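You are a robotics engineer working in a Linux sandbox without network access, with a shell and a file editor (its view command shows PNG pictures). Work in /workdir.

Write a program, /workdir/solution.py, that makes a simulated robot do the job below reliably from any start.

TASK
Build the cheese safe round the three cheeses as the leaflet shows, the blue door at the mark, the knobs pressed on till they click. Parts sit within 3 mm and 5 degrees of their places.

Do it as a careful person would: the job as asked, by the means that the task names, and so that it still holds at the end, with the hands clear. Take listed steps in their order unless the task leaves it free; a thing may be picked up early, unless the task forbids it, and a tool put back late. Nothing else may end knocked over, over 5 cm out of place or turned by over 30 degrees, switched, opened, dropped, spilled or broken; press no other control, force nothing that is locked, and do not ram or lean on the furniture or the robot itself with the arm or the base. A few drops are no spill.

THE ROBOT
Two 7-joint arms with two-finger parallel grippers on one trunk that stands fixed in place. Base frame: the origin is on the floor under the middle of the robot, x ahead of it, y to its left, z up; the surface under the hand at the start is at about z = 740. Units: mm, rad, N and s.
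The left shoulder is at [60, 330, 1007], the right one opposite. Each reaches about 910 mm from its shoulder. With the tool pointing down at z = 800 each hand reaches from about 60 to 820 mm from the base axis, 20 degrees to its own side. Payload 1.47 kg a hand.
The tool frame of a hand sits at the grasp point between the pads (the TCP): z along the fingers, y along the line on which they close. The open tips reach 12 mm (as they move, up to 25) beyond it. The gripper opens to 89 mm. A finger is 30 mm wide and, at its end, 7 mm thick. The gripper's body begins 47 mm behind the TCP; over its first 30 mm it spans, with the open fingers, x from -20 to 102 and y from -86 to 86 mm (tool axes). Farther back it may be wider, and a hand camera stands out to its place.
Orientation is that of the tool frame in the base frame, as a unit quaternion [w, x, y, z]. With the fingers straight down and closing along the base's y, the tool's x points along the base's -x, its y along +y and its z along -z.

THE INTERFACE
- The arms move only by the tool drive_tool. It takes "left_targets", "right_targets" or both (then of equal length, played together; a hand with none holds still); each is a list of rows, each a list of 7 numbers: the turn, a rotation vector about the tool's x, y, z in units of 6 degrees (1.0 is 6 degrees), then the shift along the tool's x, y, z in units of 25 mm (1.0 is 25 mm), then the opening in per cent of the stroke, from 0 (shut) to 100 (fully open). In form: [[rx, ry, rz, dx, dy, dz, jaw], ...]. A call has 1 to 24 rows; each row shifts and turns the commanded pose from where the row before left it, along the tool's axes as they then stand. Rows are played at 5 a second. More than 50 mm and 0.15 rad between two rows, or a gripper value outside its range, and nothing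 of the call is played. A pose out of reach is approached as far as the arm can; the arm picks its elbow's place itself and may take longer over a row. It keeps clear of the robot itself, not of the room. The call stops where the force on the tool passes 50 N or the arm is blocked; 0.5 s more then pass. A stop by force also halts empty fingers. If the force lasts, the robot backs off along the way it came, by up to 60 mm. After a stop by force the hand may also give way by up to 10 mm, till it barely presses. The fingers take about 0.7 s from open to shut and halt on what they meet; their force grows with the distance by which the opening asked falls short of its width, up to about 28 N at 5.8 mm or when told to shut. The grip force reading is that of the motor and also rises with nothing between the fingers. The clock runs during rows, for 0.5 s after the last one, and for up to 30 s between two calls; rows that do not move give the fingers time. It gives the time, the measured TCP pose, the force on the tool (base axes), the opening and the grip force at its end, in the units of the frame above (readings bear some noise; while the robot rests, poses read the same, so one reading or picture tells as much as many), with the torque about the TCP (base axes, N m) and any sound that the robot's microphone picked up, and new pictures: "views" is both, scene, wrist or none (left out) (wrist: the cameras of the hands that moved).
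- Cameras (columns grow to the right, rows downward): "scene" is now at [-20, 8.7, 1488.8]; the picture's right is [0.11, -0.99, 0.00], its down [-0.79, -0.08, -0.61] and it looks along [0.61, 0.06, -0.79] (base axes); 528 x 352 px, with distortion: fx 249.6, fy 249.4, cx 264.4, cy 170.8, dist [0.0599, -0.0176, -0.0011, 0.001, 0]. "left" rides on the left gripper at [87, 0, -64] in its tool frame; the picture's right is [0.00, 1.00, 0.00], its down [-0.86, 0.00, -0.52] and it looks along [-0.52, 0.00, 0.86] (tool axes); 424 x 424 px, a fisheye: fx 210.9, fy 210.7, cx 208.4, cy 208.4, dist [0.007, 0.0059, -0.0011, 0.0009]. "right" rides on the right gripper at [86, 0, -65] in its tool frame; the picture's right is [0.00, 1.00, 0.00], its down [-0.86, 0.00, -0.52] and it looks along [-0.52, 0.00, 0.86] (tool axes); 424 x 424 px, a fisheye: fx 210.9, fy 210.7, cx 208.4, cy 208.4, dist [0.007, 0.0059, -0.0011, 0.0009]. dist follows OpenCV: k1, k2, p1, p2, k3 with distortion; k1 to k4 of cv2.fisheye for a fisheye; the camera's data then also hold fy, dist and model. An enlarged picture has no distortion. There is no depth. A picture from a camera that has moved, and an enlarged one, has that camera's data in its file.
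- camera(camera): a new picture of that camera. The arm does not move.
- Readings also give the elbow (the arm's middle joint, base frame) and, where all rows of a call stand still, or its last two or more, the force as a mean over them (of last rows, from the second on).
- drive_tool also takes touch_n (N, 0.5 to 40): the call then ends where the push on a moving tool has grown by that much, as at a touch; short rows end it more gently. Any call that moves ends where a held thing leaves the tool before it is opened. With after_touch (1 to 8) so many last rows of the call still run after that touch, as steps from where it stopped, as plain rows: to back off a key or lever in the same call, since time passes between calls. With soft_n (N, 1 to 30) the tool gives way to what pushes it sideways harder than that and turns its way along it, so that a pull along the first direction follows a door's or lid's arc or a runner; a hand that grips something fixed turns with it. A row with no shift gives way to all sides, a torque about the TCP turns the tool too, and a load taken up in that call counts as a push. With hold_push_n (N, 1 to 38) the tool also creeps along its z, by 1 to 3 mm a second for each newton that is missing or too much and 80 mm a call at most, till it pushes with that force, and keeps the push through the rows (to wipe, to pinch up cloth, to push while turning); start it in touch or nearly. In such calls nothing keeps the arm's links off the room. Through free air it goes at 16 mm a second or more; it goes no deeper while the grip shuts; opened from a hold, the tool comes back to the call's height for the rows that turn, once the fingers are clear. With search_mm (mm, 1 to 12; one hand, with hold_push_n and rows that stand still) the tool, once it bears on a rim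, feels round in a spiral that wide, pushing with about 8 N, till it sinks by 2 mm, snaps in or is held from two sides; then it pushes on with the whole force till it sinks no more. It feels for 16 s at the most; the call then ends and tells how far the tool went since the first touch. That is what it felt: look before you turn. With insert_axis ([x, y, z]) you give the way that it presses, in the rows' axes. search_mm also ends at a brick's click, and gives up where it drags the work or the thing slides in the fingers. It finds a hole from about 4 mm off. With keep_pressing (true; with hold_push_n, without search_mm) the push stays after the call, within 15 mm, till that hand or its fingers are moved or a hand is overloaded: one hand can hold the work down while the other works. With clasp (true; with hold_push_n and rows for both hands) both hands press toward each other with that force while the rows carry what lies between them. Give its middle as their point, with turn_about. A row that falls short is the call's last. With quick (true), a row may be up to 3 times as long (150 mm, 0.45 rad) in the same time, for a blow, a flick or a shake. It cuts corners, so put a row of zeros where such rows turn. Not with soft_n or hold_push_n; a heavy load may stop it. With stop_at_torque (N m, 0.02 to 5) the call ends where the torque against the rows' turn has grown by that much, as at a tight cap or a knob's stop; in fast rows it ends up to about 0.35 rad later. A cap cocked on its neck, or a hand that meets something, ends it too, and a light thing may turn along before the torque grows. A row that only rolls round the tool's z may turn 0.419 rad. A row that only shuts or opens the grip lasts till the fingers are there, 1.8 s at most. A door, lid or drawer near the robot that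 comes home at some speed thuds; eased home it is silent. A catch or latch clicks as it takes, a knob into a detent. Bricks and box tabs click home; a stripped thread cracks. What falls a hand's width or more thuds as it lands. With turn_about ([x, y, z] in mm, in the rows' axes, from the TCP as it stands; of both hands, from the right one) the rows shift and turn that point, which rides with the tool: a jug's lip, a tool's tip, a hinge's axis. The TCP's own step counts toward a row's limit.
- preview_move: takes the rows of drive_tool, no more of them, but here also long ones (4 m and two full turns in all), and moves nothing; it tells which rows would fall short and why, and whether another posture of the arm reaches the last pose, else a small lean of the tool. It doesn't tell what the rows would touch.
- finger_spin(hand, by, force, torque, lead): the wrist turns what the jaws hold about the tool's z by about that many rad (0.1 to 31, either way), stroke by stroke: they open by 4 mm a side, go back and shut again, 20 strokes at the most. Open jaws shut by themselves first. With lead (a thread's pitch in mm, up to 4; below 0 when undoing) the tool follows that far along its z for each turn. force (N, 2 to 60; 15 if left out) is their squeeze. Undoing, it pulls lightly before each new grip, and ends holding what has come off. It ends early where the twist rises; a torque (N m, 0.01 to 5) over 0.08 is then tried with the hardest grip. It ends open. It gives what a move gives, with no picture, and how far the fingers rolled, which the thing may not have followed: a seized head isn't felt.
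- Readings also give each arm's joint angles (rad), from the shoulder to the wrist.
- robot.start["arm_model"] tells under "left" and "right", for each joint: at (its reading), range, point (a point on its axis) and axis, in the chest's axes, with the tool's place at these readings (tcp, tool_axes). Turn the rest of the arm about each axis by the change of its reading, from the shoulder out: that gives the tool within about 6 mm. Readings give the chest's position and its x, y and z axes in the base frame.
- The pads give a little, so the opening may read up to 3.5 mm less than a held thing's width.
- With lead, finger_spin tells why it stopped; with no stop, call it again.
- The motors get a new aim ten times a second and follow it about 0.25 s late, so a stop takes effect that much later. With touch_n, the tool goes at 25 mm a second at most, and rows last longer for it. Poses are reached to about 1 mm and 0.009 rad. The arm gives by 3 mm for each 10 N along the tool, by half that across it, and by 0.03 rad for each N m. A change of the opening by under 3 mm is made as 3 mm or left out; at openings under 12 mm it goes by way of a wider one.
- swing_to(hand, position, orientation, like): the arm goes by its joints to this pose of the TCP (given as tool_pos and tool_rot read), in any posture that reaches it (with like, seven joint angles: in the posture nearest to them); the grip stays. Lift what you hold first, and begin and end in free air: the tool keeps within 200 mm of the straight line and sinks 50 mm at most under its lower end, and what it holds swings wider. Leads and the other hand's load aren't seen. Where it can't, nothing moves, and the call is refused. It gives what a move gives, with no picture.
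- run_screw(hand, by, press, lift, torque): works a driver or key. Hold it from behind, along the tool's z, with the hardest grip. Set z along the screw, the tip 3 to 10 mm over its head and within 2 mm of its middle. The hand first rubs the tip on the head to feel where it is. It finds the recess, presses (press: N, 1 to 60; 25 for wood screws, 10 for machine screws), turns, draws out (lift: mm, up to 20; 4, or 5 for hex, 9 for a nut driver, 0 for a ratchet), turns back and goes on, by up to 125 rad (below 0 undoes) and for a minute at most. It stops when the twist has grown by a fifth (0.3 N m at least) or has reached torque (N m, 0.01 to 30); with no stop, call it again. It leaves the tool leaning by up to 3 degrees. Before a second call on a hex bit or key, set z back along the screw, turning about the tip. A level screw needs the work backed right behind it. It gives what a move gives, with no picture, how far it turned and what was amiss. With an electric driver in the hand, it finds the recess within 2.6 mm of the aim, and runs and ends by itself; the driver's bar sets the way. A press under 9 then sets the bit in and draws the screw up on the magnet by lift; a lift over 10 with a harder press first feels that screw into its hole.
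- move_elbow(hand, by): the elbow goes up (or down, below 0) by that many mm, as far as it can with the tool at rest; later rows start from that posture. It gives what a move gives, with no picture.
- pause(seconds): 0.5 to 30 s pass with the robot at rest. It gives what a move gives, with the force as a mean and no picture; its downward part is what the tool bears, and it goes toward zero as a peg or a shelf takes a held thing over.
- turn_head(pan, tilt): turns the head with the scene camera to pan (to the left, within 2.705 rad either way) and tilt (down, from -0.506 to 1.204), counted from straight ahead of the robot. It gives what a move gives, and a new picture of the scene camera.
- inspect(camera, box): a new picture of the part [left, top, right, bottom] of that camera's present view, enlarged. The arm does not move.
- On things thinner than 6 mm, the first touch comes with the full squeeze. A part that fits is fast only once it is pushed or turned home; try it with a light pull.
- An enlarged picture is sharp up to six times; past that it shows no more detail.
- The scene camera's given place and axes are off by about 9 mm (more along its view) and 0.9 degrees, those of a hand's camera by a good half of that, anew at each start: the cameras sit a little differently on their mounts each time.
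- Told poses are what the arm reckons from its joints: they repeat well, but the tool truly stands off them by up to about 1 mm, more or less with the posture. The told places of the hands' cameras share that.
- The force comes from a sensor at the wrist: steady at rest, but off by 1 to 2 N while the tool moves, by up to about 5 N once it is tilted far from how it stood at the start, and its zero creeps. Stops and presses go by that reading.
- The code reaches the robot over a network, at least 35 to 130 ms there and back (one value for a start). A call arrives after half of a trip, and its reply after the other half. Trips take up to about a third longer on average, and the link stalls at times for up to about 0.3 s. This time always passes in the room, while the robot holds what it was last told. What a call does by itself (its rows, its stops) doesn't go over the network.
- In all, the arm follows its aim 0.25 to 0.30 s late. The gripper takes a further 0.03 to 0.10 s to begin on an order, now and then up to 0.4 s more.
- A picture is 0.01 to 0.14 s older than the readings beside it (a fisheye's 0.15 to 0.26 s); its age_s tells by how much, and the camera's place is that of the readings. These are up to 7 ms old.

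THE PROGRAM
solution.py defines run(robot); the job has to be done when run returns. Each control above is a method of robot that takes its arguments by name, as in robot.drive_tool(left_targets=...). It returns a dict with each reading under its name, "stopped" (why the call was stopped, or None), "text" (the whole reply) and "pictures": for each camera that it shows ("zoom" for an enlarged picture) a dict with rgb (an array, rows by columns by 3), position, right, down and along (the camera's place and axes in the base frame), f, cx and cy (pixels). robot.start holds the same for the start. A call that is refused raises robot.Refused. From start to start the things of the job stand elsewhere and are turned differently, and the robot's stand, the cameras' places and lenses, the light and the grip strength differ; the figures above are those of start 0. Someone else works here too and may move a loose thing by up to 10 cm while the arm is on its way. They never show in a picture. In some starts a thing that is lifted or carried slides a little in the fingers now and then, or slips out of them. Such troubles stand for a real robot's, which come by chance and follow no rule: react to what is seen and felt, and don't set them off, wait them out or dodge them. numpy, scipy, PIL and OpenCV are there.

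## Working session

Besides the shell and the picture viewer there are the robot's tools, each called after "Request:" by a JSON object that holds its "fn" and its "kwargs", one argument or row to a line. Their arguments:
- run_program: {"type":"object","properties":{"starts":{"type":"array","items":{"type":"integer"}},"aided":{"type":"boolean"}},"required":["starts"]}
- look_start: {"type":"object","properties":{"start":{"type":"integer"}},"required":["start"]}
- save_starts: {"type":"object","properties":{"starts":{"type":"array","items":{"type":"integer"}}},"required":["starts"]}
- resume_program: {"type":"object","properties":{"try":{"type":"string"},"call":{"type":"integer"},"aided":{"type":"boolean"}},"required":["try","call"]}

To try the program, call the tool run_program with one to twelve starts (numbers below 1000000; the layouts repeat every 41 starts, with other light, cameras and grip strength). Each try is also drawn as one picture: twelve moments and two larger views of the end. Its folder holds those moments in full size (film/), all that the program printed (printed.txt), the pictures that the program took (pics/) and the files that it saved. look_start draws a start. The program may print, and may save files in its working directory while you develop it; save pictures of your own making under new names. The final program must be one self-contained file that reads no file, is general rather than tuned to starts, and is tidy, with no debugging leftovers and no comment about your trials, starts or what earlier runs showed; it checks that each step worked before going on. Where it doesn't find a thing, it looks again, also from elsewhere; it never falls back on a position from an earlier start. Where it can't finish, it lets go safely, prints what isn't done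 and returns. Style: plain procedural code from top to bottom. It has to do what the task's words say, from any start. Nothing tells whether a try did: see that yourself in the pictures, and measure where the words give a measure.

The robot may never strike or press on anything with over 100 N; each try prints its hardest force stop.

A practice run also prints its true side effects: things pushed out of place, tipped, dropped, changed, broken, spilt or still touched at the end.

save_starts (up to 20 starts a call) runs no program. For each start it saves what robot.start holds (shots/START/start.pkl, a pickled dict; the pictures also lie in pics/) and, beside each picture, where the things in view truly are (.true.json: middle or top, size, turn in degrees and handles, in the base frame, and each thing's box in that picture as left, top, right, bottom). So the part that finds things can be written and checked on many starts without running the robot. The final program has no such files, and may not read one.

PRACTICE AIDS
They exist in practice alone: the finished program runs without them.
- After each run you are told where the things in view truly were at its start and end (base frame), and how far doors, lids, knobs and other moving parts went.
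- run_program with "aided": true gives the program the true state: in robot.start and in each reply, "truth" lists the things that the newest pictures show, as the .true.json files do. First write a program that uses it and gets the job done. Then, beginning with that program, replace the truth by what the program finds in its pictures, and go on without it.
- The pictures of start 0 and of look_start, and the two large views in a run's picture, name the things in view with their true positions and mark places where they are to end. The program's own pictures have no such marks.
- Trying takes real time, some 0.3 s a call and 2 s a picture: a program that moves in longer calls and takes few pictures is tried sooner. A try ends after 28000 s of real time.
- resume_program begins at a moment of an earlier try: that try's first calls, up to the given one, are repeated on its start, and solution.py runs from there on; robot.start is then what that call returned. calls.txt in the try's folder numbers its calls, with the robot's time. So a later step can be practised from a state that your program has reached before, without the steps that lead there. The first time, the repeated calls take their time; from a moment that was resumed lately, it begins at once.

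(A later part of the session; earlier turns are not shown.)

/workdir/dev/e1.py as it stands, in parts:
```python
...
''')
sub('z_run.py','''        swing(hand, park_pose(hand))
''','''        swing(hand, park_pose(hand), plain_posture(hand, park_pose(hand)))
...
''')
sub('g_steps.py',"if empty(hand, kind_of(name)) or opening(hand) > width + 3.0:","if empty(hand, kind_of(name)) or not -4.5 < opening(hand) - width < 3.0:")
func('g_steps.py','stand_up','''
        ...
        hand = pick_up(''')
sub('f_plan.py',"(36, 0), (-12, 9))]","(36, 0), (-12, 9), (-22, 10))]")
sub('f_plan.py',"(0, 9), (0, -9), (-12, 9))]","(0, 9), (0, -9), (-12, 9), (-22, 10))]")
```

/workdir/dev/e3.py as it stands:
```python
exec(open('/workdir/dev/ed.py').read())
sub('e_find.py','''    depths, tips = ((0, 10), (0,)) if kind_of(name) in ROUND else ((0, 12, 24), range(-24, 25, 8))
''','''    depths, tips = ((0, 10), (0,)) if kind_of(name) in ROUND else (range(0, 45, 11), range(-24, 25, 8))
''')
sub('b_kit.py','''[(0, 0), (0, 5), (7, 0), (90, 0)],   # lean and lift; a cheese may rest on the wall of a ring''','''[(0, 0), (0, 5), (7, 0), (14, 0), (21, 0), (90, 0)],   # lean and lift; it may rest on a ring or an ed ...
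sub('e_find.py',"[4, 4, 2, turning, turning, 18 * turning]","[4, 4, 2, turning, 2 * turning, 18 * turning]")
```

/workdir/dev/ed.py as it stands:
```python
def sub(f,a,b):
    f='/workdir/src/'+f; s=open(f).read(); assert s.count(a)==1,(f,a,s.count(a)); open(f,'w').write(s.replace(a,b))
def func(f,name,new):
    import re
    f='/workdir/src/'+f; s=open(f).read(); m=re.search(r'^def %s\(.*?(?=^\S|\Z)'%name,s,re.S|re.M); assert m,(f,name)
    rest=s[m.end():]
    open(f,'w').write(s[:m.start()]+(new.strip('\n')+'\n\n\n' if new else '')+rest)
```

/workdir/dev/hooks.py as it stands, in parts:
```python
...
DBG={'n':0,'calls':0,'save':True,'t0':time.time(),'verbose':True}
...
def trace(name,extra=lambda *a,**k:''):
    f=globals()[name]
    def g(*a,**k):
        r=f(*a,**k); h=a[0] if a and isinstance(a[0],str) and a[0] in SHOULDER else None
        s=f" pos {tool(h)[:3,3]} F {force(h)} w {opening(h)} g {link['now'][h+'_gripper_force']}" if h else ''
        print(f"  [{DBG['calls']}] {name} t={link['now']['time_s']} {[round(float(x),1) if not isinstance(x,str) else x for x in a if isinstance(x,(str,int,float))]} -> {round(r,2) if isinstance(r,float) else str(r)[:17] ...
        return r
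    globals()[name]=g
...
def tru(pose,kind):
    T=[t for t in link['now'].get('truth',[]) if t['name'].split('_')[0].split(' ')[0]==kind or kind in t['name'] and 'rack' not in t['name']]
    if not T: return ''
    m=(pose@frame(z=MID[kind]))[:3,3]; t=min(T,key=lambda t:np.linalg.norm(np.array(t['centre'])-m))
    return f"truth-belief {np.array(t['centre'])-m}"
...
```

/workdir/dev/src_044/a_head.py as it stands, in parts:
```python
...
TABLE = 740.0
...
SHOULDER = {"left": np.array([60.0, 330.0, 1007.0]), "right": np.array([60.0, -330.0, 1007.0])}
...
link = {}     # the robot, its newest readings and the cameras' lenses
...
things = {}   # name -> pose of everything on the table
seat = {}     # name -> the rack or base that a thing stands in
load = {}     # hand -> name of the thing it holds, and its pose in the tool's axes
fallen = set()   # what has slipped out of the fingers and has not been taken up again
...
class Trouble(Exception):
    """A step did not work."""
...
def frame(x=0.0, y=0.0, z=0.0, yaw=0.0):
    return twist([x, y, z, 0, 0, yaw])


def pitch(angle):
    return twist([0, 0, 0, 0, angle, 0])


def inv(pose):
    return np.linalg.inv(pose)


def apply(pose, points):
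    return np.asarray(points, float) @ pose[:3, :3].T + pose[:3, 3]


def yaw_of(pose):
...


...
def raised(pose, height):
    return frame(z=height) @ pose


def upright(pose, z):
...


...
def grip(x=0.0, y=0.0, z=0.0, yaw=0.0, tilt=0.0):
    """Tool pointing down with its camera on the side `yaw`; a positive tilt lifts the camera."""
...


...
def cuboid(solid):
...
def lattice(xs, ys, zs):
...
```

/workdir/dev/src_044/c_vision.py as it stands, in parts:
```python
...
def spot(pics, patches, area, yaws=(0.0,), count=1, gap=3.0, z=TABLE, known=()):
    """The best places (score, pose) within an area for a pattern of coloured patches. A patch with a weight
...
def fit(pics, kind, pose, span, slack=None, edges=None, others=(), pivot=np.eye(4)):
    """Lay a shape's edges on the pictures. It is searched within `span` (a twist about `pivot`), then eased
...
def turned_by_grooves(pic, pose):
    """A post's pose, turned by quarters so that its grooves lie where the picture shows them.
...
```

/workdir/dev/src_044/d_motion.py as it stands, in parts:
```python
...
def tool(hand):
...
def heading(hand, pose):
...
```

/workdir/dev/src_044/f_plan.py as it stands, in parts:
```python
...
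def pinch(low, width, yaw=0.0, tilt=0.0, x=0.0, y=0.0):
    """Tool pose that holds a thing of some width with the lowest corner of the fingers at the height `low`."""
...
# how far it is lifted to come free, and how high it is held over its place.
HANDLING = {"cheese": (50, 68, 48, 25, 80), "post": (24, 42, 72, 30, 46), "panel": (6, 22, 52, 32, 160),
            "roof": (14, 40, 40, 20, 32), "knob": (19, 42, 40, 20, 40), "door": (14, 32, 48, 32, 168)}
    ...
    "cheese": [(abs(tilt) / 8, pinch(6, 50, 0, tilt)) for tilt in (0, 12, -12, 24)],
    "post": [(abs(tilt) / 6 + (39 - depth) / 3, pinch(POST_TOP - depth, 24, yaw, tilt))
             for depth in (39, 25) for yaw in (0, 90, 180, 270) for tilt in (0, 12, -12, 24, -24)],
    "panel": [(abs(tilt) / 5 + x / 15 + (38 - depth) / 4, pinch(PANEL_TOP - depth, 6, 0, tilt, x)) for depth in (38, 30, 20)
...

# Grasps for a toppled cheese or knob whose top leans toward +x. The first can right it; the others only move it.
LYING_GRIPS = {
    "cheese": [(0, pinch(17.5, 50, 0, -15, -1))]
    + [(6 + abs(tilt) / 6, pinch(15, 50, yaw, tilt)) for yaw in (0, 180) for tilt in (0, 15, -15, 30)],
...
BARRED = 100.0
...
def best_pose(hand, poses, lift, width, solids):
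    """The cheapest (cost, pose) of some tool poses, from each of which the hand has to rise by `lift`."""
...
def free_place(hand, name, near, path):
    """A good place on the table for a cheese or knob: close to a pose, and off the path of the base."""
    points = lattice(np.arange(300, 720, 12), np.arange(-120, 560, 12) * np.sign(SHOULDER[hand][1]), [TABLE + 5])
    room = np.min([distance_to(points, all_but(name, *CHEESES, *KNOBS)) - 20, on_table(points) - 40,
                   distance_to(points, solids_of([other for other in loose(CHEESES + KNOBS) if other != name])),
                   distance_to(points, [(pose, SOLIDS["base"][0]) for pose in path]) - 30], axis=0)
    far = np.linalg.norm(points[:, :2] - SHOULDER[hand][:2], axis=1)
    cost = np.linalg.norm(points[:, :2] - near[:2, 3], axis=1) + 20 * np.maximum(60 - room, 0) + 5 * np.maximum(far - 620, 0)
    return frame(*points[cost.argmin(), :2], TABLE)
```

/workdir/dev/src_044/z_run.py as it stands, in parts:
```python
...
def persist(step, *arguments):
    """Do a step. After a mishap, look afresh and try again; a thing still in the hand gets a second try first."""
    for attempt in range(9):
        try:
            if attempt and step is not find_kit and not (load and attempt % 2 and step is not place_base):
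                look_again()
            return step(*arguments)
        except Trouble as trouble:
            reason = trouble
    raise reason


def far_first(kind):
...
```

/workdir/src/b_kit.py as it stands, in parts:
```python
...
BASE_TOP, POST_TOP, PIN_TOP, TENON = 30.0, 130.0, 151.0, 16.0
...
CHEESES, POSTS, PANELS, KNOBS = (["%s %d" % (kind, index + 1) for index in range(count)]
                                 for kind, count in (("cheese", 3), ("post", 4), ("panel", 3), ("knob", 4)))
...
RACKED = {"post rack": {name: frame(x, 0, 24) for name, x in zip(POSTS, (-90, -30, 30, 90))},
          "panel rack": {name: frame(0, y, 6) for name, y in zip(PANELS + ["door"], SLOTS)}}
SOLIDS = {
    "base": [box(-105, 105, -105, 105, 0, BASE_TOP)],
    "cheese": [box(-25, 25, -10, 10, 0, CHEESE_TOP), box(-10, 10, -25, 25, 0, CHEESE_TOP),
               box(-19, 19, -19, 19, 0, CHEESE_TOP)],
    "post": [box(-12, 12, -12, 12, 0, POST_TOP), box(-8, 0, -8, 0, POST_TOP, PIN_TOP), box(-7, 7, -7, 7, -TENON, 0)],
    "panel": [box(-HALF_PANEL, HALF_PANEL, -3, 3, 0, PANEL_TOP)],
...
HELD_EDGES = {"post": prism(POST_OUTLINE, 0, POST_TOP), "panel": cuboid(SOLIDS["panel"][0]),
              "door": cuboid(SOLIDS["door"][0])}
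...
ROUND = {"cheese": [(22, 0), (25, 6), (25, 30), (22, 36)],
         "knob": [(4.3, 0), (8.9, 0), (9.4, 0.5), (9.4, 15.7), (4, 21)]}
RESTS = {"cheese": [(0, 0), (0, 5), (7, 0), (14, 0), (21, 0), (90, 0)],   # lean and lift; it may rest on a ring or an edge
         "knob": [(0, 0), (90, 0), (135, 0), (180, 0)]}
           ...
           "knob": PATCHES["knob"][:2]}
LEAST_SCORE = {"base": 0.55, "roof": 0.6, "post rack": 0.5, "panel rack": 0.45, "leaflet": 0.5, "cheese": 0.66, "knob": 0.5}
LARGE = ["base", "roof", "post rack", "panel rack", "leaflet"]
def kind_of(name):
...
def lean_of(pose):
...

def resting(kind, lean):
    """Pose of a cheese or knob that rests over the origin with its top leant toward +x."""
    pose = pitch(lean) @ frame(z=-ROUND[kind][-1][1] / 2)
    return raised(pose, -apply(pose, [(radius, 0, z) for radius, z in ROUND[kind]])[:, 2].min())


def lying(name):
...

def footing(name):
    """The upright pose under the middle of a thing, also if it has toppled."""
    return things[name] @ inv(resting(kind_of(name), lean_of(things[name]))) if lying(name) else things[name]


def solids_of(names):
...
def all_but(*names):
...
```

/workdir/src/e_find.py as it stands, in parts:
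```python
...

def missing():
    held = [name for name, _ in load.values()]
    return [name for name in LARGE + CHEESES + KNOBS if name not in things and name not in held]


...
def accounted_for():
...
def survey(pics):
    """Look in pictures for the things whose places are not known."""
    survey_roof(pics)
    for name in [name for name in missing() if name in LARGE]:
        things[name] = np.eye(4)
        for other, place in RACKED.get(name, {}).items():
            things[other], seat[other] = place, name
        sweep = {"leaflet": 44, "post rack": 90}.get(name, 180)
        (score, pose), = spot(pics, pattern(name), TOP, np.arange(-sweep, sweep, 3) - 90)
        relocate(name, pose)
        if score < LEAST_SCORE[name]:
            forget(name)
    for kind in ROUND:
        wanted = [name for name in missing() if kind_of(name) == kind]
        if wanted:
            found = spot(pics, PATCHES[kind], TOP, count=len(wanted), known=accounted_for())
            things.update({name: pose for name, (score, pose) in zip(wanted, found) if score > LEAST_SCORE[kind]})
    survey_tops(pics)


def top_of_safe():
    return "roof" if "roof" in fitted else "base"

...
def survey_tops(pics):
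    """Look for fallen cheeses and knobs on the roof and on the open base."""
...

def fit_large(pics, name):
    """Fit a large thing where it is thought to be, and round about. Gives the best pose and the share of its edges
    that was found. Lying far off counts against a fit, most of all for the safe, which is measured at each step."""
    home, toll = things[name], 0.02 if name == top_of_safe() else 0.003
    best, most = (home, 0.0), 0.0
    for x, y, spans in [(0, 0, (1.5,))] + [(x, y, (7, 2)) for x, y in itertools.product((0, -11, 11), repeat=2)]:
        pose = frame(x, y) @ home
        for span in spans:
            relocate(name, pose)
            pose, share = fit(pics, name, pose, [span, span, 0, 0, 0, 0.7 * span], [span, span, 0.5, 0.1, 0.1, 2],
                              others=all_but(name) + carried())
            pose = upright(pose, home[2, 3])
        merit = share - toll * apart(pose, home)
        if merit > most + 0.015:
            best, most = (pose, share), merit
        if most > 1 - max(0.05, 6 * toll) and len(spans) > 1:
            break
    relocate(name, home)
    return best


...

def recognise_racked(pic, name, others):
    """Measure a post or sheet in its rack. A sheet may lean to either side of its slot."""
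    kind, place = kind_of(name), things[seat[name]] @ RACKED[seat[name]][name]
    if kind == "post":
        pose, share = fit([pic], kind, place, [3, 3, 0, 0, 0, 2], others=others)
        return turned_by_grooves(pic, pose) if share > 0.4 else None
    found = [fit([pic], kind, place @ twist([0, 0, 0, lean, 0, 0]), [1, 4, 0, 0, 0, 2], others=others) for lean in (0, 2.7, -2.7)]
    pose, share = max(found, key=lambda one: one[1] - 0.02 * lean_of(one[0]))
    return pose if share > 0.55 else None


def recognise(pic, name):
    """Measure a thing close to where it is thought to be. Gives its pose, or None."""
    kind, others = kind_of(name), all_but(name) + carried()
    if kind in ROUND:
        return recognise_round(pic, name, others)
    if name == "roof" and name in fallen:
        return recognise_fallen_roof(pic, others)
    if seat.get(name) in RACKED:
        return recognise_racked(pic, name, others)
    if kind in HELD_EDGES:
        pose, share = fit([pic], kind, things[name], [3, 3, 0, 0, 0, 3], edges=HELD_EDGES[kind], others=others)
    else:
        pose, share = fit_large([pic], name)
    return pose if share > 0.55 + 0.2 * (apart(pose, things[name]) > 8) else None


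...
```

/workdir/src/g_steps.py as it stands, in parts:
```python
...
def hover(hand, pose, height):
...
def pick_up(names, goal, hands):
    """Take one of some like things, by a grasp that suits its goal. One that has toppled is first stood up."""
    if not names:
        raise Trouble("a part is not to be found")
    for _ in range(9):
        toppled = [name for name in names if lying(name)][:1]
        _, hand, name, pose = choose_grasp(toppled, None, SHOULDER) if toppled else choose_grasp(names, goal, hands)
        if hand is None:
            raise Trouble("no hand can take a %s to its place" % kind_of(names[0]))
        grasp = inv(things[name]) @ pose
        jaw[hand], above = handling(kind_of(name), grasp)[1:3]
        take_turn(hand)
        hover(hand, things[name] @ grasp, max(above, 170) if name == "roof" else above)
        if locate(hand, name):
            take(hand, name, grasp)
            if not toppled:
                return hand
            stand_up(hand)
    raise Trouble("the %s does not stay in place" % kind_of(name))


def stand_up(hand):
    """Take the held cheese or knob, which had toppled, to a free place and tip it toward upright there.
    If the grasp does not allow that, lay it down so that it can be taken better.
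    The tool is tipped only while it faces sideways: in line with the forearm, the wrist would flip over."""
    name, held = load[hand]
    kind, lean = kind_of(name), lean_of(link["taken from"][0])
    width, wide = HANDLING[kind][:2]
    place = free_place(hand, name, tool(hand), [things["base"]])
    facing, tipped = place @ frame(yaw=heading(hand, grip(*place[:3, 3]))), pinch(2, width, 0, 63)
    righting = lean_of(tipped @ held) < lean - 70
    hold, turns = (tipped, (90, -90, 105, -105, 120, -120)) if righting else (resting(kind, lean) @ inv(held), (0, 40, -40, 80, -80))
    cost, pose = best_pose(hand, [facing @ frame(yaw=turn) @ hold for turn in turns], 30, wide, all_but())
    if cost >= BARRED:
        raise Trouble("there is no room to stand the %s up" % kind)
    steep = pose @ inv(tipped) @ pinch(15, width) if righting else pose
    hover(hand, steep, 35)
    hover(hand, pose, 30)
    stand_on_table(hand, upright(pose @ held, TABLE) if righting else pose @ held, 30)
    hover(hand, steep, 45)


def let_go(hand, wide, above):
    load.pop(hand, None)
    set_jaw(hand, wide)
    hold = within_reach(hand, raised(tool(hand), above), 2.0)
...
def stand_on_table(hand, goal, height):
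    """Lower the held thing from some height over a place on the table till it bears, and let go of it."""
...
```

```bash
cd /workdir; cat > /tmp/e2.py <<'E'
import sys; sys.path.insert(0,'dev')
from ed import *
sub('f_plan.py','"post": (24, 42, 72, 30, 46)','"post": (24, 42, 79, 30, 46)')
sub('f_plan.py','''(39 - depth) / 3, pinch(POST_TOP - depth, 24, yaw, tilt))
             for depth in (39, 25) for''','''(46 - depth) / 3, pinch(POST_TOP - depth - abs(tilt) / 4, 24, yaw, tilt))
             for depth in (46, 36, 24) for''')
sub('f_plan.py','''# Grasps for a toppled cheese or knob whose top leans toward +x. The first can right it; the others only move it.
LYING_GRIPS = {
''','''# Grasps for a toppled thing whose top leans toward +x. The first can right it; the others only move it.
LYING_GRIPS = {
    "post": [(0, pinch(2, 24, 0, -27, 35))]
    + [(6 + tilt / 6 + abs(x) / 15, frame(yaw=yaw) @ pinch(2, 24, 0, tilt, x))
       for yaw in (0, 180) for tilt in (0, 15, 30) for x in (0, 25, -25, 50, -50)],
''')
sub('b_kit.py','''LIT = (''','''TENON_EDGES = cuboid(SOLIDS["post"][2])
LIT = (''')
sub('b_kit.py','''TENON_EDGES = cuboid(SOLIDS["post"][2])
''','''WHOLE_POST = HELD_EDGES["post"] + cuboid(SOLIDS["post"][1])[8:] + cuboid(SOLIDS["post"][2])
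''')
sub('b_kit.py','''RESTS = {''','''PROFILES = dict(ROUND, post=[(7, -TENON), (12, 0), (12, POST_TOP)])
RESTS = {''')
sub('b_kit.py','''LEAST_SCORE = {''','''LYING_POST = [("wood", 1.0, lattice(np.linspace(-60, 60, 9), [-6, 6], [12, 22])),
              ("wood", -1.0, lattice(np.linspace(-60, 60, 9), [-32, 32], [12])), ("wood", -0.3, lattice([-98, 98], [-8, 8], [12]))]
LEAST_SCORE = {''')
func('b_kit.py','resting','''def resting(kind, lean):
    """Pose of a cheese, post or knob that rests over the origin with its top leant toward +x."""
    pose = pitch(lean) @ frame(z=-PROFILES[kind][-1][1] / 2)
    return raised(pose, -apply(pose, [(radius, 0, z) for radius, z in PROFILES[kind]])[:, 2].min())
''')
func('b_kit.py','footing','''def footing(name):
    """The pose under the middle of a thing, also if it has toppled: upright, or along a post's underside."""
    lean = 90 if name in POSTS else lean_of(things[name])
    return things[name] @ inv(resting(kind_of(name), lean)) if lying(name) else things[name]
''')
func('e_find.py','missing','''def missing():
    held = [name for name, _ in load.values()]
    return [name for name in LARGE + CHEESES + KNOBS + sorted(fallen.intersection(POSTS)) if name not in [*things, *held]]
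''')
sub('e_find.py','''    survey_tops(pics)


def top''','''    survey_tops(pics)
    survey_posts(pics)


def top''')
sub('e_find.py','''def fit_large(''','''def survey_posts(pics):
    """Look for a fallen post that lies near where it fell."""
    for name in [name for name in missing() if name in POSTS]:
        x, y = link["fell"][:2, 3]
        (score, pose), = spot(pics, LYING_POST, (x - 220, x + 220, y - 220, y + 220), range(0, 180, 5), known=accounted_for())
        if score > 0.55:
            things[name] = pose @ resting("post", 90)


def fit_large(''')
sub('e_find.py','''def recognise_racked(''','''def recognise_fallen_post(pic, name, others):
    """Measure a post that stands on its tenon, or that lies either way round, flat or with one end propped up."""
    if not lying(name):
        pose, share = fit([pic], "post", things[name], [5, 5, 0, 0, 0, 4], others=others)
        return turned_by_grooves(pic, pose) if share > 0.6 else None
    (x, y), flat = footing(name)[:2, 3], resting("post", 90)
    yaws = yaw_of(footing(name)) + np.arange(-15, 16, 2.5)
    (_, foot), = spot([pic], LYING_POST, (x - 30, x + 30, y - 30, y + 30), yaws, 1, 2.0, TABLE, others)
    found = []
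    for end, slope, roll in itertools.product((0, 180), (0, 9, -9, 18, -18), (0, 90, 180, 270)):
        start = foot @ frame(0, 0, 65 * abs(np.sin(np.radians(slope))), end) @ pitch(slope) @ flat @ frame(yaw=roll)
        pose, share = fit([pic], "post", start, [16, 8, 0, 0, 0, 5], [8, 4, abs(slope) / 2, 1, abs(slope) / 3, 3],
                          WHOLE_POST, others, frame(yaw=-roll) @ inv(flat))
        found.append((share - 0.05 * (slope != 0), pose @ frame(yaw=-roll)))
    merit, pose = max(found, key=lambda one: one[0])
    return pose if merit > 0.5 else None


def recognise_racked(''')
sub('e_find.py','''    if seat.get(name) in RACKED:
        return recognise_racked''','''    if kind == "post" and name not in seat:
        return recognise_fallen_post(pic, name, others)
    if seat.get(name) in RACKED:
        return recognise_racked''')
func('g_steps.py','stand_up','''def stand_up(hand):
    """Take the held thing, which had toppled, to a free place and tip it toward upright there.
    If the grasp does not allow that, lay it down so that it can be taken better.
    The tool is tipped only while it faces sideways: in line with the forearm, the wrist would flip over."""
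    name, held = load[hand]
    kind, lean = kind_of(name), 90 if name in POSTS else lean_of(link["taken from"][0])
    width, wide, above = HANDLING[kind][:3]
    place = free_place(hand, name, tool(hand), [things["base"]])
    facing, hold = place @ frame(yaw=heading(hand, grip(*place[:3, 3]))), pinch(2, width, 0, 63)
    if lean_of(hold @ held) < lean - 70:
        hold = frame(yaw=-yaw_of(inv(held))) @ resting(kind, 0) @ inv(held) if kind == "post" else hold
        tip, turns = 63, (90, -90, 105, -105, 120, -120)
    else:
        hold, tip, turns = resting(kind, lean) @ inv(held), 0, (0, 40, -40, 80, -80)
    cost, pose = best_pose(hand, [facing @ frame(yaw=turn) @ hold for turn in turns], 30, wide, all_but())
    if cost >= BARRED:
        raise Trouble("there is no room to stand the %s up" % kind)
    steep = raised(pose @ pitch(-tip), above)
    hover(hand, steep, 0)
    hover(hand, pose, 30)
    stand_on_table(hand, upright(pose @ held, TABLE + resting(kind, 0)[2, 3]) if tip else pose @ held, 30)
    fallen.add(name)
    hover(hand, steep, 10)
''')
sub('f_plan.py','"""A good place on the table for a cheese or knob: close to a pose, and off the path of the base."""','"""A good place on the table for a cheese, post or knob: close to a pose, and off the path of the base."""')
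sub('f_plan.py','''+ 20 * np.maximum(60 - room, 0) + 5 * np.maximum(far - 620, 0)''','''+ 20 * np.maximum(wanted - room, 0) + 5 * np.maximum(far - 620, 0)''')
sub('f_plan.py','''    far = np.linalg.norm(points[:, :2] - SHOULDER[hand][:2], axis=1)
''','''    far, wanted = np.linalg.norm(points[:, :2] - SHOULDER[hand][:2], axis=1), 90 if name in POSTS else 60
''')
E
python /tmp/e2.py; cat > /tmp/t.py <<'E'
exec(open('/workdir/dev/off.py').read())
print(resting('post',90),resting('post',0),resting('knob',0))
g=LYING_GRIPS['post'][0][1]; held=inv(g)@resting('post',90)
hold=pinch(2,24,0,63); print(lean_of(hold@held))
h2=frame(yaw=-yaw_of(inv(held)))@resting('post',0)@inv(held); print(h2,'\n',hold,'\n',hold@pitch(-63),'\n',hold@pitch(63))
for c,g in LYING_GRIPS['post'][1:6]+LYING_GRIPS['post'][16:18]: print(lean_of(hold@inv(g)@resting('post',90)))
E
python /tmp/t.py
```

```text
[[  0.   0.   1. -65.]
 [  0.   1.   0.   0.]
 [ -1.   0.   0.  12.]
 [  0.   0.   0.   1.]] [[ 1.  0.  0.  0.]
 [ 0.  1.  0.  0.]
 [ 0.  0.  1. 16.]
 [ 0.  0.  0.  1.]] [[1. 0. 0. 0.]
 [0. 1. 0. 0.]
 [0. 0. 1. 0.]
 [0. 0. 0. 1.]]
0.0
[[  0.45   0.     0.89 -18.99]
 [  0.    -1.     0.     0.  ]
 [  0.89   0.    -0.45 123.67]
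 [  0.     0.     0.     1.  ]] 
 [[  0.45   0.     0.89 -15.05]
 [  0.    -1.     0.     0.  ]
 [  0.89   0.    -0.45  26.67]
 [  0.     0.     0.     1.  ]] 
 [[  1.     0.     0.   -15.05]
 [  0.    -1.     0.     0.  ]
 [ -0.     0.    -1.    26.67]
 [  0.     0.     0.     1.  ]] 
 [[ -0.59   0.     0.81 -15.05]
 [  0.    -1.     0.     0.  ]
 [  0.81   0.     0.59  26.67]
 [  0.     0.     0.     1.  ]]
27.00000000000001
27.00000000000001
27.00000000000001
27.00000000000001
27.00000000000001
153.0
153.0
```

```bash
cd /workdir; cat > /tmp/e3.py <<'E'
import sys; sys.path.insert(0,'dev')
from ed import *
sub('g_steps.py','hold = frame(yaw=-yaw_of(inv(held))) @ resting(kind, 0) @ inv(held) if kind == "post" else hold','hold = resting(kind, 0) @ inv(held) if kind == "post" else hold')
sub('g_steps.py','max(above, 170) if name == "roof" else above)','170 if name == "roof" or (toppled and name in POSTS) else above)')
sub('z_run.py','''        try:
            if attempt and step''','''        try:
            if load and lean_of(link["taken from"][0]) > 45:
                stand_up(link["at work"])
            if attempt and step''')
E
python /tmp/e3.py
cat > dev/x_post.py <<'E'
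P=lambda d,h=0:('post','travel',d,h)
PLANS={1:[P(330),P(200)],2:[P(280),P(150)],3:[P(240),P(110)],5:[P(200),P(300)],10:[P(170),P(60)],30:[P(230),P(130)]}
def build():
    persist(find_kit); persist(place_base)
    for names, put in ((CHEESES, put_cheese), (POSTS, put_post)):
        for place in far_first(kind_of(names[0]))[:2]:
            persist(install, names, put, place)
_rf=recognise_fallen_post
def recognise_fallen_post(pic,name,others):
    global fit
    f,fit=fit,_fit
    pickle.dump(({k:v for k,v in pic.items() if k not in('soft','colours')},name,others,dict(things),dict(mount)),open(f"lie{DBG['calls']:03d}.pkl",'wb'))
    try: r=_rf(pic,name,others)
    finally: fit=f
    print('@@ fallen post',DBG['calls'],None if r is None else (r[:3,3].round(1),r[:3,2].round(2),tru(r,'post')))
    return r
trace('stand_up',lambda h:str(np.array(link['now'][h+'_joint angles'])))
E
cat dev/inject.py dev/x_post.py > dev/x.py; dev/build.sh dev/x.py
```

```text
2101 solution.py
```

Request:
{"fn": "run_program", "kwargs": {
  "starts": [1,2,3,5,10,30],
  "aided": true
}}

```text
start 1: the program ran to its end; ended at 698 s after 432 calls; force stops 0; side effects: cs post on the floor; picture: runs/046_start1/film.png
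truly, at the start (base frame, mm): cheese safe base middle [583.0, 57.0, 757.0], turned -172.0 degrees; small round cheese middle [394.0, -62.0, 758.0], turned -5.0 degrees; small round cheese middle [481.0, -224.0, 758.0], turned -90.0 degrees; small round cheese middle [423.0, -344.0, 758.0], turned 95.0 degrees; grooved post middle [360.0, 379.0, 831.0], turned -89.0 degrees; grooved post middle [361.0, 319.0, 831.0], turned -89.0 degrees; grooved post middle [362.0, 259.0, 831.0], turned 91.0 degrees; grooved post middle [363.0, 199.0, 831.0], turned 1.0 degrees; gauze panel middle [479.0, 353.0, 810.0], turned -99.0 degrees; gauze panel middle [520.0, 346.0, 810.0], turned -99.0 degrees; gauze panel middle [562.0, 340.0, 810.0], turned -99.0 degrees; sliding door panel middle [605.0, 333.0, 829.0], turned -99.0 degrees; cheese safe roof middle [711.0, -273.0, 757.0], turned 153.0 degrees; post knob middle [352.0, 24.0, 750.0], turned 150.0 degrees; post knob middle [390.0, 124.0, 750.0], turned 153.0 degrees; post knob middle [412.0, 36.0, 750.0], turned -169.0 degrees
truly, at the end (base frame, mm): cheese safe base middle [550.0, 90.0, 757.0], turned -172.0 degrees; small round cheese middle [555.0, 59.0, 788.0], turned -12.0 degrees; small round cheese middle [582.0, 127.0, 788.0], turned -80.0 degrees; small round cheese middle [423.0, -344.0, 758.0], turned 95.0 degrees; grooved post middle [361.0, 319.0, 831.0], turned -89.0 degrees; grooved post middle [362.0, 259.0, 831.0], turned 91.0 degrees; grooved post middle [363.0, 199.0, 831.0], turned 1.0 degrees; gauze panel middle [479.0, 353.0, 810.0], turned -99.0 degrees; gauze panel middle [520.0, 346.0, 810.0], turned -99.0 degrees; gauze panel middle [562.0, 340.0, 810.0], turned -99.0 degrees; sliding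 door panel middle [603.0, 333.0, 829.0], turned -99.0 degrees; cheese safe roof middle [711.0, -273.0, 757.0], turned 153.0 degrees; post knob middle [352.0, 24.0, 750.0], turned 150.0 degrees; post knob middle [431.0, -144.0, 750.0], turned 153.0 degrees; post knob middle [552.0, -181.0, 750.0], turned 176.0 degrees; post knob middle [531.0, -110.0, 750.0], turned 51.0 degrees
...................................................................................................................................................................
.......................................................................................................................................................................................................................................................................................................................................................................................................................................................................................................................................................................................................................................................................................................................................................................................................................................................................................................................................................................................................................................
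.......................................................................................................................................................................................................................................................................................................................................................................................................................................................................................................................................................................................................................................................................................................................................................................................................................................................................................................................................................................................................................................
== end 698.5 real 1057 fitted 2 troubles [(131, 'the post slipped out of the fingers'), (171, 'the post is not seen'), (208, 'the post is not seen'), (245, 'the post is not seen'), (282, 'the post is not seen'), (319, 'the post is not seen'), (356, 'the post is not seen'), (393, 'the post is not seen'), (430, 'the post is not seen')]

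start 2: the program ran to its end; ended at 517 s after 283 calls; force stops 0; side effects: none; picture: runs/046_start2/film.png
truly, at the start (base frame, mm): cheese safe base middle [628.0, 94.0, 757.0], turned -178.0 degrees; small round cheese middle [408.0, -80.0, 758.0], turned -62.0 degrees; small round cheese middle [470.0, -286.0, 758.0], turned -104.0 degrees; small round cheese middle [420.0, -363.0, 758.0], turned -95.0 degrees; grooved post middle [420.0, 466.0, 831.0], turned -76.0 degrees; grooved post middle [434.0, 408.0, 831.0], turned -76.0 degrees; grooved post middle [449.0, 350.0, 831.0], turned 104.0 degrees; grooved post middle [464.0, 292.0, 831.0], turned 14.0 degrees; gauze panel middle [582.0, 393.0, 810.0], turned -82.0 degrees; gauze panel middle [623.0, 398.0, 810.0], turned -82.0 degrees; gauze panel middle [665.0, 403.0, 810.0], turned -82.0 degrees; sliding door panel middle [709.0, 409.0, 829.0], turned -82.0 degrees; cheese safe roof middle [710.0, -252.0, 757.0], turned 111.0 degrees; post knob middle [412.0, 147.0, 750.0], turned -53.0 degrees; post knob middle [396.0, 82.0, 750.0], turned -168.0 degrees; post knob middle [439.0, 15.0, 750.0], turned 175.0 degrees
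truly, at the end (base frame, mm): cheese safe base middle [520.0, 129.0, 757.0], turned -164.0 degrees; small round cheese middle [530.0, 100.0, 788.0], turned -62.0 degrees; small round cheese middle [547.0, 170.0, 788.0], turned -103.0 degrees; small round cheese middle [420.0, -363.0, 758.0], turned -95.0 degrees; grooved post middle [682.0, 209.0, 823.0], turned 162.0 degrees; grooved post middle [434.0, 408.0, 831.0], turned -76.0 degrees; grooved post middle [449.0, 350.0, 831.0], turned 104.0 degrees; grooved post middle [464.0, 292.0, 831.0], turned 14.0 degrees; gauze panel middle [584.0, 393.0, 810.0], turned -82.0 degrees; gauze panel middle [623.0, 398.0, 810.0], turned -82.0 degrees; gauze panel middle [665.0, 403.0, 810.0], turned -82.0 degrees; sliding door panel middle [709.0, 409.0, 829.0], turned -82.0 degrees; cheese safe roof middle [710.0, -252.0, 757.0], turned 111.0 degrees; post knob middle [613.0, -96.0, 750.0], turned -52.0 degrees; post knob middle [457.0, -181.0, 750.0], turned -169.0 degrees; post knob middle [491.0, -109.0, 750.0], turned 159.0 degrees
.............................................................................................
.......................................................................................................................................................................................................................................................................................................................................................................................................................................................................................................................................................................................................................................................................................................................................................................................................................................................................................................................................................................................................................................
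.......................................................................................................................................................................................................................................................................................................................................................................................................................................................................................................................................................................................................................................................................................................................................................................................................................................................................................................................................................................................................................................
== end 516.6 real 819 fitted 2 troubles [(139, 'the post slipped out of the fingers'), (194, 'the post slipped out of the fingers'), (209, 'the post is not where it was'), (221, 'the post is not where it was'), (233, 'the post is not where it was'), (245, 'the post is not where it was'), (257, 'the post is not where it was'), (269, 'the post is not where it was'), (281, 'the post is not where it was')]

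start 3: the program ran to its end; ended at 431 s after 237 calls; force stops 0; side effects: none; picture: runs/046_start3/film.png
truly, at the start (base frame, mm): cheese safe base middle [575.0, 0.0, 757.0], turned -98.0 degrees; small round cheese middle [338.0, -63.0, 758.0], turned 132.0 degrees; small round cheese middle [496.0, -181.0, 758.0], turned -66.0 degrees; small round cheese middle [475.0, -303.0, 758.0], turned -97.0 degrees; grooved post middle [376.0, 482.0, 831.0], turned -94.0 degrees; grooved post middle [373.0, 422.0, 831.0], turned -94.0 degrees; grooved post middle [369.0, 362.0, 831.0], turned 86.0 degrees; grooved post middle [365.0, 302.0, 831.0], turned -4.0 degrees; gauze panel middle [501.0, 294.0, 810.0], turned -101.0 degrees; gauze panel middle [543.0, 286.0, 810.0], turned -101.0 degrees; gauze panel middle [584.0, 278.0, 810.0], turned -101.0 degrees; sliding door panel middle [627.0, 269.0, 829.0], turned -101.0 degrees; cheese safe roof middle [671.0, -317.0, 757.0], turned -171.0 degrees; post knob middle [375.0, 197.0, 750.0], turned -95.0 degrees; post knob middle [304.0, 239.0, 750.0], turned 43.0 degrees; post knob middle [394.0, 80.0, 750.0], turned 121.0 degrees
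truly, at the end (base frame, mm): cheese safe base middle [491.0, -10.0, 757.0], turned -99.0 degrees; small round cheese middle [453.0, -41.0, 788.0], turned 139.0 degrees; small round cheese middle [523.0, -14.0, 788.0], turned -60.0 degrees; small round cheese middle [475.0, -303.0, 758.0], turned -97.0 degrees; grooved post middle [476.0, 138.0, 823.0], turned 158.0 degrees; grooved post middle [373.0, 422.0, 831.0], turned -94.0 degrees; grooved post middle [369.0, 362.0, 831.0], turned 86.0 degrees; grooved post middle [365.0, 302.0, 831.0], turned -4.0 degrees; gauze panel middle [501.0, 294.0, 810.0], turned -101.0 degrees; gauze panel middle [543.0, 286.0, 810.0], turned -101.0 degrees; gauze panel middle [584.0, 278.0, 810.0], turned -101.0 degrees; sliding door panel middle [627.0, 269.0, 829.0], turned -101.0 degrees; cheese safe roof middle [671.0, -317.0, 757.0], turned -171.0 degrees; post knob middle [375.0, 197.0, 750.0], turned -95.0 degrees; post knob middle [304.0, 239.0, 750.0], turned 43.0 degrees; post knob middle [407.0, -359.0, 750.0], turned 132.0 degrees
....................................................................................................
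.......................................................................................................................................................................................................................................................................................................................................................................................................................................................................................................................................................................................................................................................................................................................................................................................................................................................................................................................................................................................................................................
.......................................................................................................................................................................................................................................................................................................................................................................................................................................................................................................................................................................................................................................................................................................................................................................................................................................................................................................................................................................................................................................
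== end 431.0 real 716 fitted 2 troubles [(136, 'the post slipped out of the fingers'), (151, 'the post is not where it was'), (163, 'the post is not where it was'), (175, 'the post is not where it was'), (187, 'the post is not where it was'), (199, 'the post is not where it was'), (211, 'the post is not where it was'), (223, 'the post is not where it was'), (235, 'the post is not where it was')]

start 5: the program ran to its end; ended at 322 s after 224 calls; force stops 0; side effects: none; picture: runs/046_start5/film.png
truly, at the start (base frame, mm): cheese safe base middle [559.0, -30.0, 757.0], turned -178.0 degrees; small round cheese middle [420.0, -273.0, 758.0], turned -138.0 degrees; small round cheese middle [424.0, -412.0, 758.0], turned 21.0 degrees; small round cheese middle [518.0, -554.0, 758.0], turned -160.0 degrees; grooved post middle [411.0, 326.0, 831.0], turned -86.0 degrees; grooved post middle [416.0, 266.0, 831.0], turned -86.0 degrees; grooved post middle [420.0, 206.0, 831.0], turned 94.0 degrees; grooved post middle [425.0, 146.0, 831.0], turned 4.0 degrees; gauze panel middle [515.0, 234.0, 810.0], turned -75.0 degrees; gauze panel middle [556.0, 245.0, 810.0], turned -75.0 degrees; gauze panel middle [596.0, 256.0, 810.0], turned -75.0 degrees; sliding door panel middle [639.0, 268.0, 829.0], turned -75.0 degrees; cheese safe roof middle [623.0, -331.0, 757.0], turned -120.0 degrees; post knob middle [415.0, 63.0, 750.0], turned 110.0 degrees; post knob middle [402.0, -3.0, 750.0], turned 61.0 degrees; post knob middle [363.0, -59.0, 750.0], turned 174.0 degrees
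truly, at the end (base frame, mm): cheese safe base middle [479.0, -30.0, 757.0], turned -179.0 degrees; small round cheese middle [480.0, -61.0, 788.0], turned -137.0 degrees; small round cheese middle [516.0, 3.0, 788.0], turned 21.0 degrees; small round cheese middle [518.0, -554.0, 758.0], turned -160.0 degrees; grooved post middle [411.0, 326.0, 831.0], turned -86.0 degrees; grooved post middle [415.0, 266.0, 831.0], turned -86.0 degrees; grooved post middle [420.0, 206.0, 831.0], turned 94.0 degrees; grooved post middle [489.0, 161.0, 752.0], turned -169.0 degrees; gauze panel middle [515.0, 234.0, 810.0], turned -75.0 degrees; gauze panel middle [556.0, 245.0, 810.0], turned -75.0 degrees; gauze panel middle [596.0, 256.0, 810.0], turned -75.0 degrees; sliding door panel middle [639.0, 268.0, 829.0], turned -75.0 degrees; cheese safe roof middle [623.0, -331.0, 757.0], turned -120.0 degrees; post knob middle [610.0, -539.0, 750.0], turned 109.0 degrees; post knob middle [431.0, -204.0, 750.0], turned -30.0 degrees; post knob middle [480.0, -227.0, 750.0], turned 144.0 degrees
....................................
.......................................................................................................................................................................................................................................................................................................................................................................................................................................................................................................................................................................................................................................................................................................................................................................................................................................................................................................................................................................................................................................
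.......................................................................................................................................................................................................................................................................................................................................................................................................................................................................................................................................................................................................................................................................................................................................................................................................................................................................................................................................................................................................................................
== end 321.7 real 552 fitted 2 troubles [(147, 'the post slipped out of the fingers'), (159, 'no hand can take a post to its place'), (168, 'no hand can take a post to its place'), (177, 'no hand can take a post to its place'), (186, 'no hand can take a post to its place'), (195, 'no hand can take a post to its place'), (204, 'no hand can take a post to its place'), (213, 'no hand can take a post to its place'), (222, 'no hand can take a post to its place')]

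start 10: the program ran to its end; ended at 1601 s after 896 calls; force stops 0; side effects: none; picture: runs/046_start10/film.png
truly, at the start (base frame, mm): cheese safe base middle [512.0, 94.0, 757.0], turned 88.0 degrees; small round cheese middle [308.0, -222.0, 758.0], turned -11.0 degrees; small round cheese middle [329.0, -385.0, 758.0], turned 94.0 degrees; small round cheese middle [439.0, -381.0, 758.0], turned 130.0 degrees; grooved post middle [400.0, 484.0, 831.0], turned -105.0 degrees; grooved post middle [384.0, 426.0, 831.0], turned -105.0 degrees; grooved post middle [368.0, 368.0, 831.0], turned 75.0 degrees; grooved post middle [353.0, 310.0, 831.0], turned -15.0 degrees; gauze panel middle [517.0, 355.0, 810.0], turned -77.0 degrees; gauze panel middle [558.0, 365.0, 810.0], turned -77.0 degrees; gauze panel middle [599.0, 375.0, 810.0], turned -77.0 degrees; sliding door panel middle [642.0, 385.0, 829.0], turned -77.0 degrees; cheese safe roof middle [481.0, -212.0, 757.0], turned -87.0 degrees; post knob middle [336.0, 81.0, 750.0], turned -175.0 degrees; post knob middle [373.0, 174.0, 750.0], turned -82.0 degrees; post knob middle [296.0, 1.0, 750.0], turned 175.0 degrees
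truly, at the end (base frame, mm): cheese safe base middle [512.0, 94.0, 757.0], turned 88.0 degrees; small round cheese middle [543.0, 57.0, 788.0], turned -17.0 degrees; small round cheese middle [329.0, -385.0, 758.0], turned 94.0 degrees; small round cheese middle [545.0, 130.0, 788.0], turned 142.0 degrees; grooved post middle [531.0, 550.0, 752.0], turned 35.0 degrees; grooved post middle [384.0, 426.0, 831.0], turned -105.0 degrees; grooved post middle [368.0, 368.0, 831.0], turned 75.0 degrees; grooved post middle [353.0, 310.0, 831.0], turned -15.0 degrees; gauze panel middle [514.0, 356.0, 810.0], turned -77.0 degrees; gauze panel middle [558.0, 365.0, 810.0], turned -77.0 degrees; gauze panel middle [599.0, 375.0, 810.0], turned -77.0 degrees; sliding door panel middle [640.0, 384.0, 829.0], turned -77.0 degrees; cheese safe roof middle [481.0, -212.0, 757.0], turned -87.0 degrees; post knob middle [334.0, 84.0, 750.0], turned -174.0 degrees; post knob middle [671.0, -240.0, 750.0], turned -172.0 degrees; post knob middle [296.0, 1.0, 750.0], turned 175.0 degrees
...............................................
.......................................................................................................................................................................................................................................................................................................................................................................................................................................................................................................................................................................................................................................................................................................................................................................................................................................................................................................................................................................................................................................
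.......................................................................................................................................................................................................................................................................................................................................................................................................................................................................................................................................................................................................................................................................................................................................................................................................................................................................................................................................................................................................................................
== end 1600.9 real 2451 fitted 2 troubles [(115, 'the post slipped out of the fingers'), (136, 'the fingers met something on their way to the post'), (185, 'the post slipped out of the fingers'), (316, 'the post does not stay in place'), (442, 'the post does not stay in place'), (526, 'the post slipped out of the fingers'), (642, 'the post does not stay in place'), (768, 'the post does not stay in place'), (894, 'the post does not stay in place')]

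start 30: the program ran to its end; ended at 872 s after 488 calls; force stops 0; side effects: none; picture: runs/046_start30/film.png
truly, at the start (base frame, mm): cheese safe base middle [641.0, 101.0, 757.0], turned -166.0 degrees; small round cheese middle [457.0, -89.0, 758.0], turned -166.0 degrees; small round cheese middle [453.0, -195.0, 758.0], turned -14.0 degrees; small round cheese middle [449.0, -400.0, 758.0], turned 68.0 degrees; grooved post middle [452.0, 414.0, 831.0], turned -90.0 degrees; grooved post middle [452.0, 354.0, 831.0], turned -90.0 degrees; grooved post middle [452.0, 294.0, 831.0], turned 90.0 degrees; grooved post middle [453.0, 234.0, 831.0], turned 0.0 degrees; gauze panel middle [595.0, 357.0, 810.0], turned -70.0 degrees; gauze panel middle [634.0, 371.0, 810.0], turned -70.0 degrees; gauze panel middle [673.0, 386.0, 810.0], turned -70.0 degrees; sliding door panel middle [715.0, 401.0, 829.0], turned -70.0 degrees; cheese safe roof middle [652.0, -286.0, 757.0], turned 131.0 degrees; post knob middle [429.0, 42.0, 750.0], turned 32.0 degrees; post knob middle [394.0, 153.0, 750.0], turned 22.0 degrees; post knob middle [442.0, 100.0, 750.0], turned -159.0 degrees
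truly, at the end (base frame, mm): cheese safe base middle [531.0, 60.0, 757.0], turned -180.0 degrees; small round cheese middle [569.0, 92.0, 788.0], turned -172.0 degrees; small round cheese middle [533.0, 29.0, 788.0], turned 16.0 degrees; small round cheese middle [449.0, -400.0, 758.0], turned 68.0 degrees; grooved post middle [504.0, -309.0, 752.0], turned 16.0 degrees; grooved post middle [452.0, 354.0, 831.0], turned -90.0 degrees; grooved post middle [452.0, 294.0, 831.0], turned 90.0 degrees; grooved post middle [453.0, 234.0, 831.0], turned 0.0 degrees; gauze panel middle [595.0, 357.0, 810.0], turned -70.0 degrees; gauze panel middle [634.0, 371.0, 810.0], turned -70.0 degrees; gauze panel middle [673.0, 386.0, 810.0], turned -70.0 degrees; sliding door panel middle [715.0, 401.0, 829.0], turned -70.0 degrees; cheese safe roof middle [700.0, -298.0, 757.0], turned 130.0 degrees; post knob middle [457.0, -492.0, 750.0], turned 33.0 degrees; post knob middle [528.0, -143.0, 750.0], turned -7.0 degrees; post knob middle [530.0, -432.0, 750.0], turned 154.0 degrees
............................................................................................
.......................................................................................................................................................................................................................................................................................................................................................................................................................................................................................................................................................................................................................................................................................................................................................................................................................................................................................................................................................................................................................................
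.......................................................................................................................................................................................................................................................................................................................................................................................................................................................................................................................................................................................................................................................................................................................................................................................................................................................................................................................................................................................................................................
== end 872.4 real 1250 fitted 2 troubles [(110, 'the cheese slipped out of the fingers'), (182, 'the post slipped out of the fingers'), (233, 'the post slipped out of the fingers'), (266, 'the post is not where it was'), (301, 'the post is not seen'), (338, 'the post is not seen'), (375, 'the post is not seen'), (412, 'the post is not seen'), (449, 'the post is not seen'), (486, 'the post is not seen')]
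```

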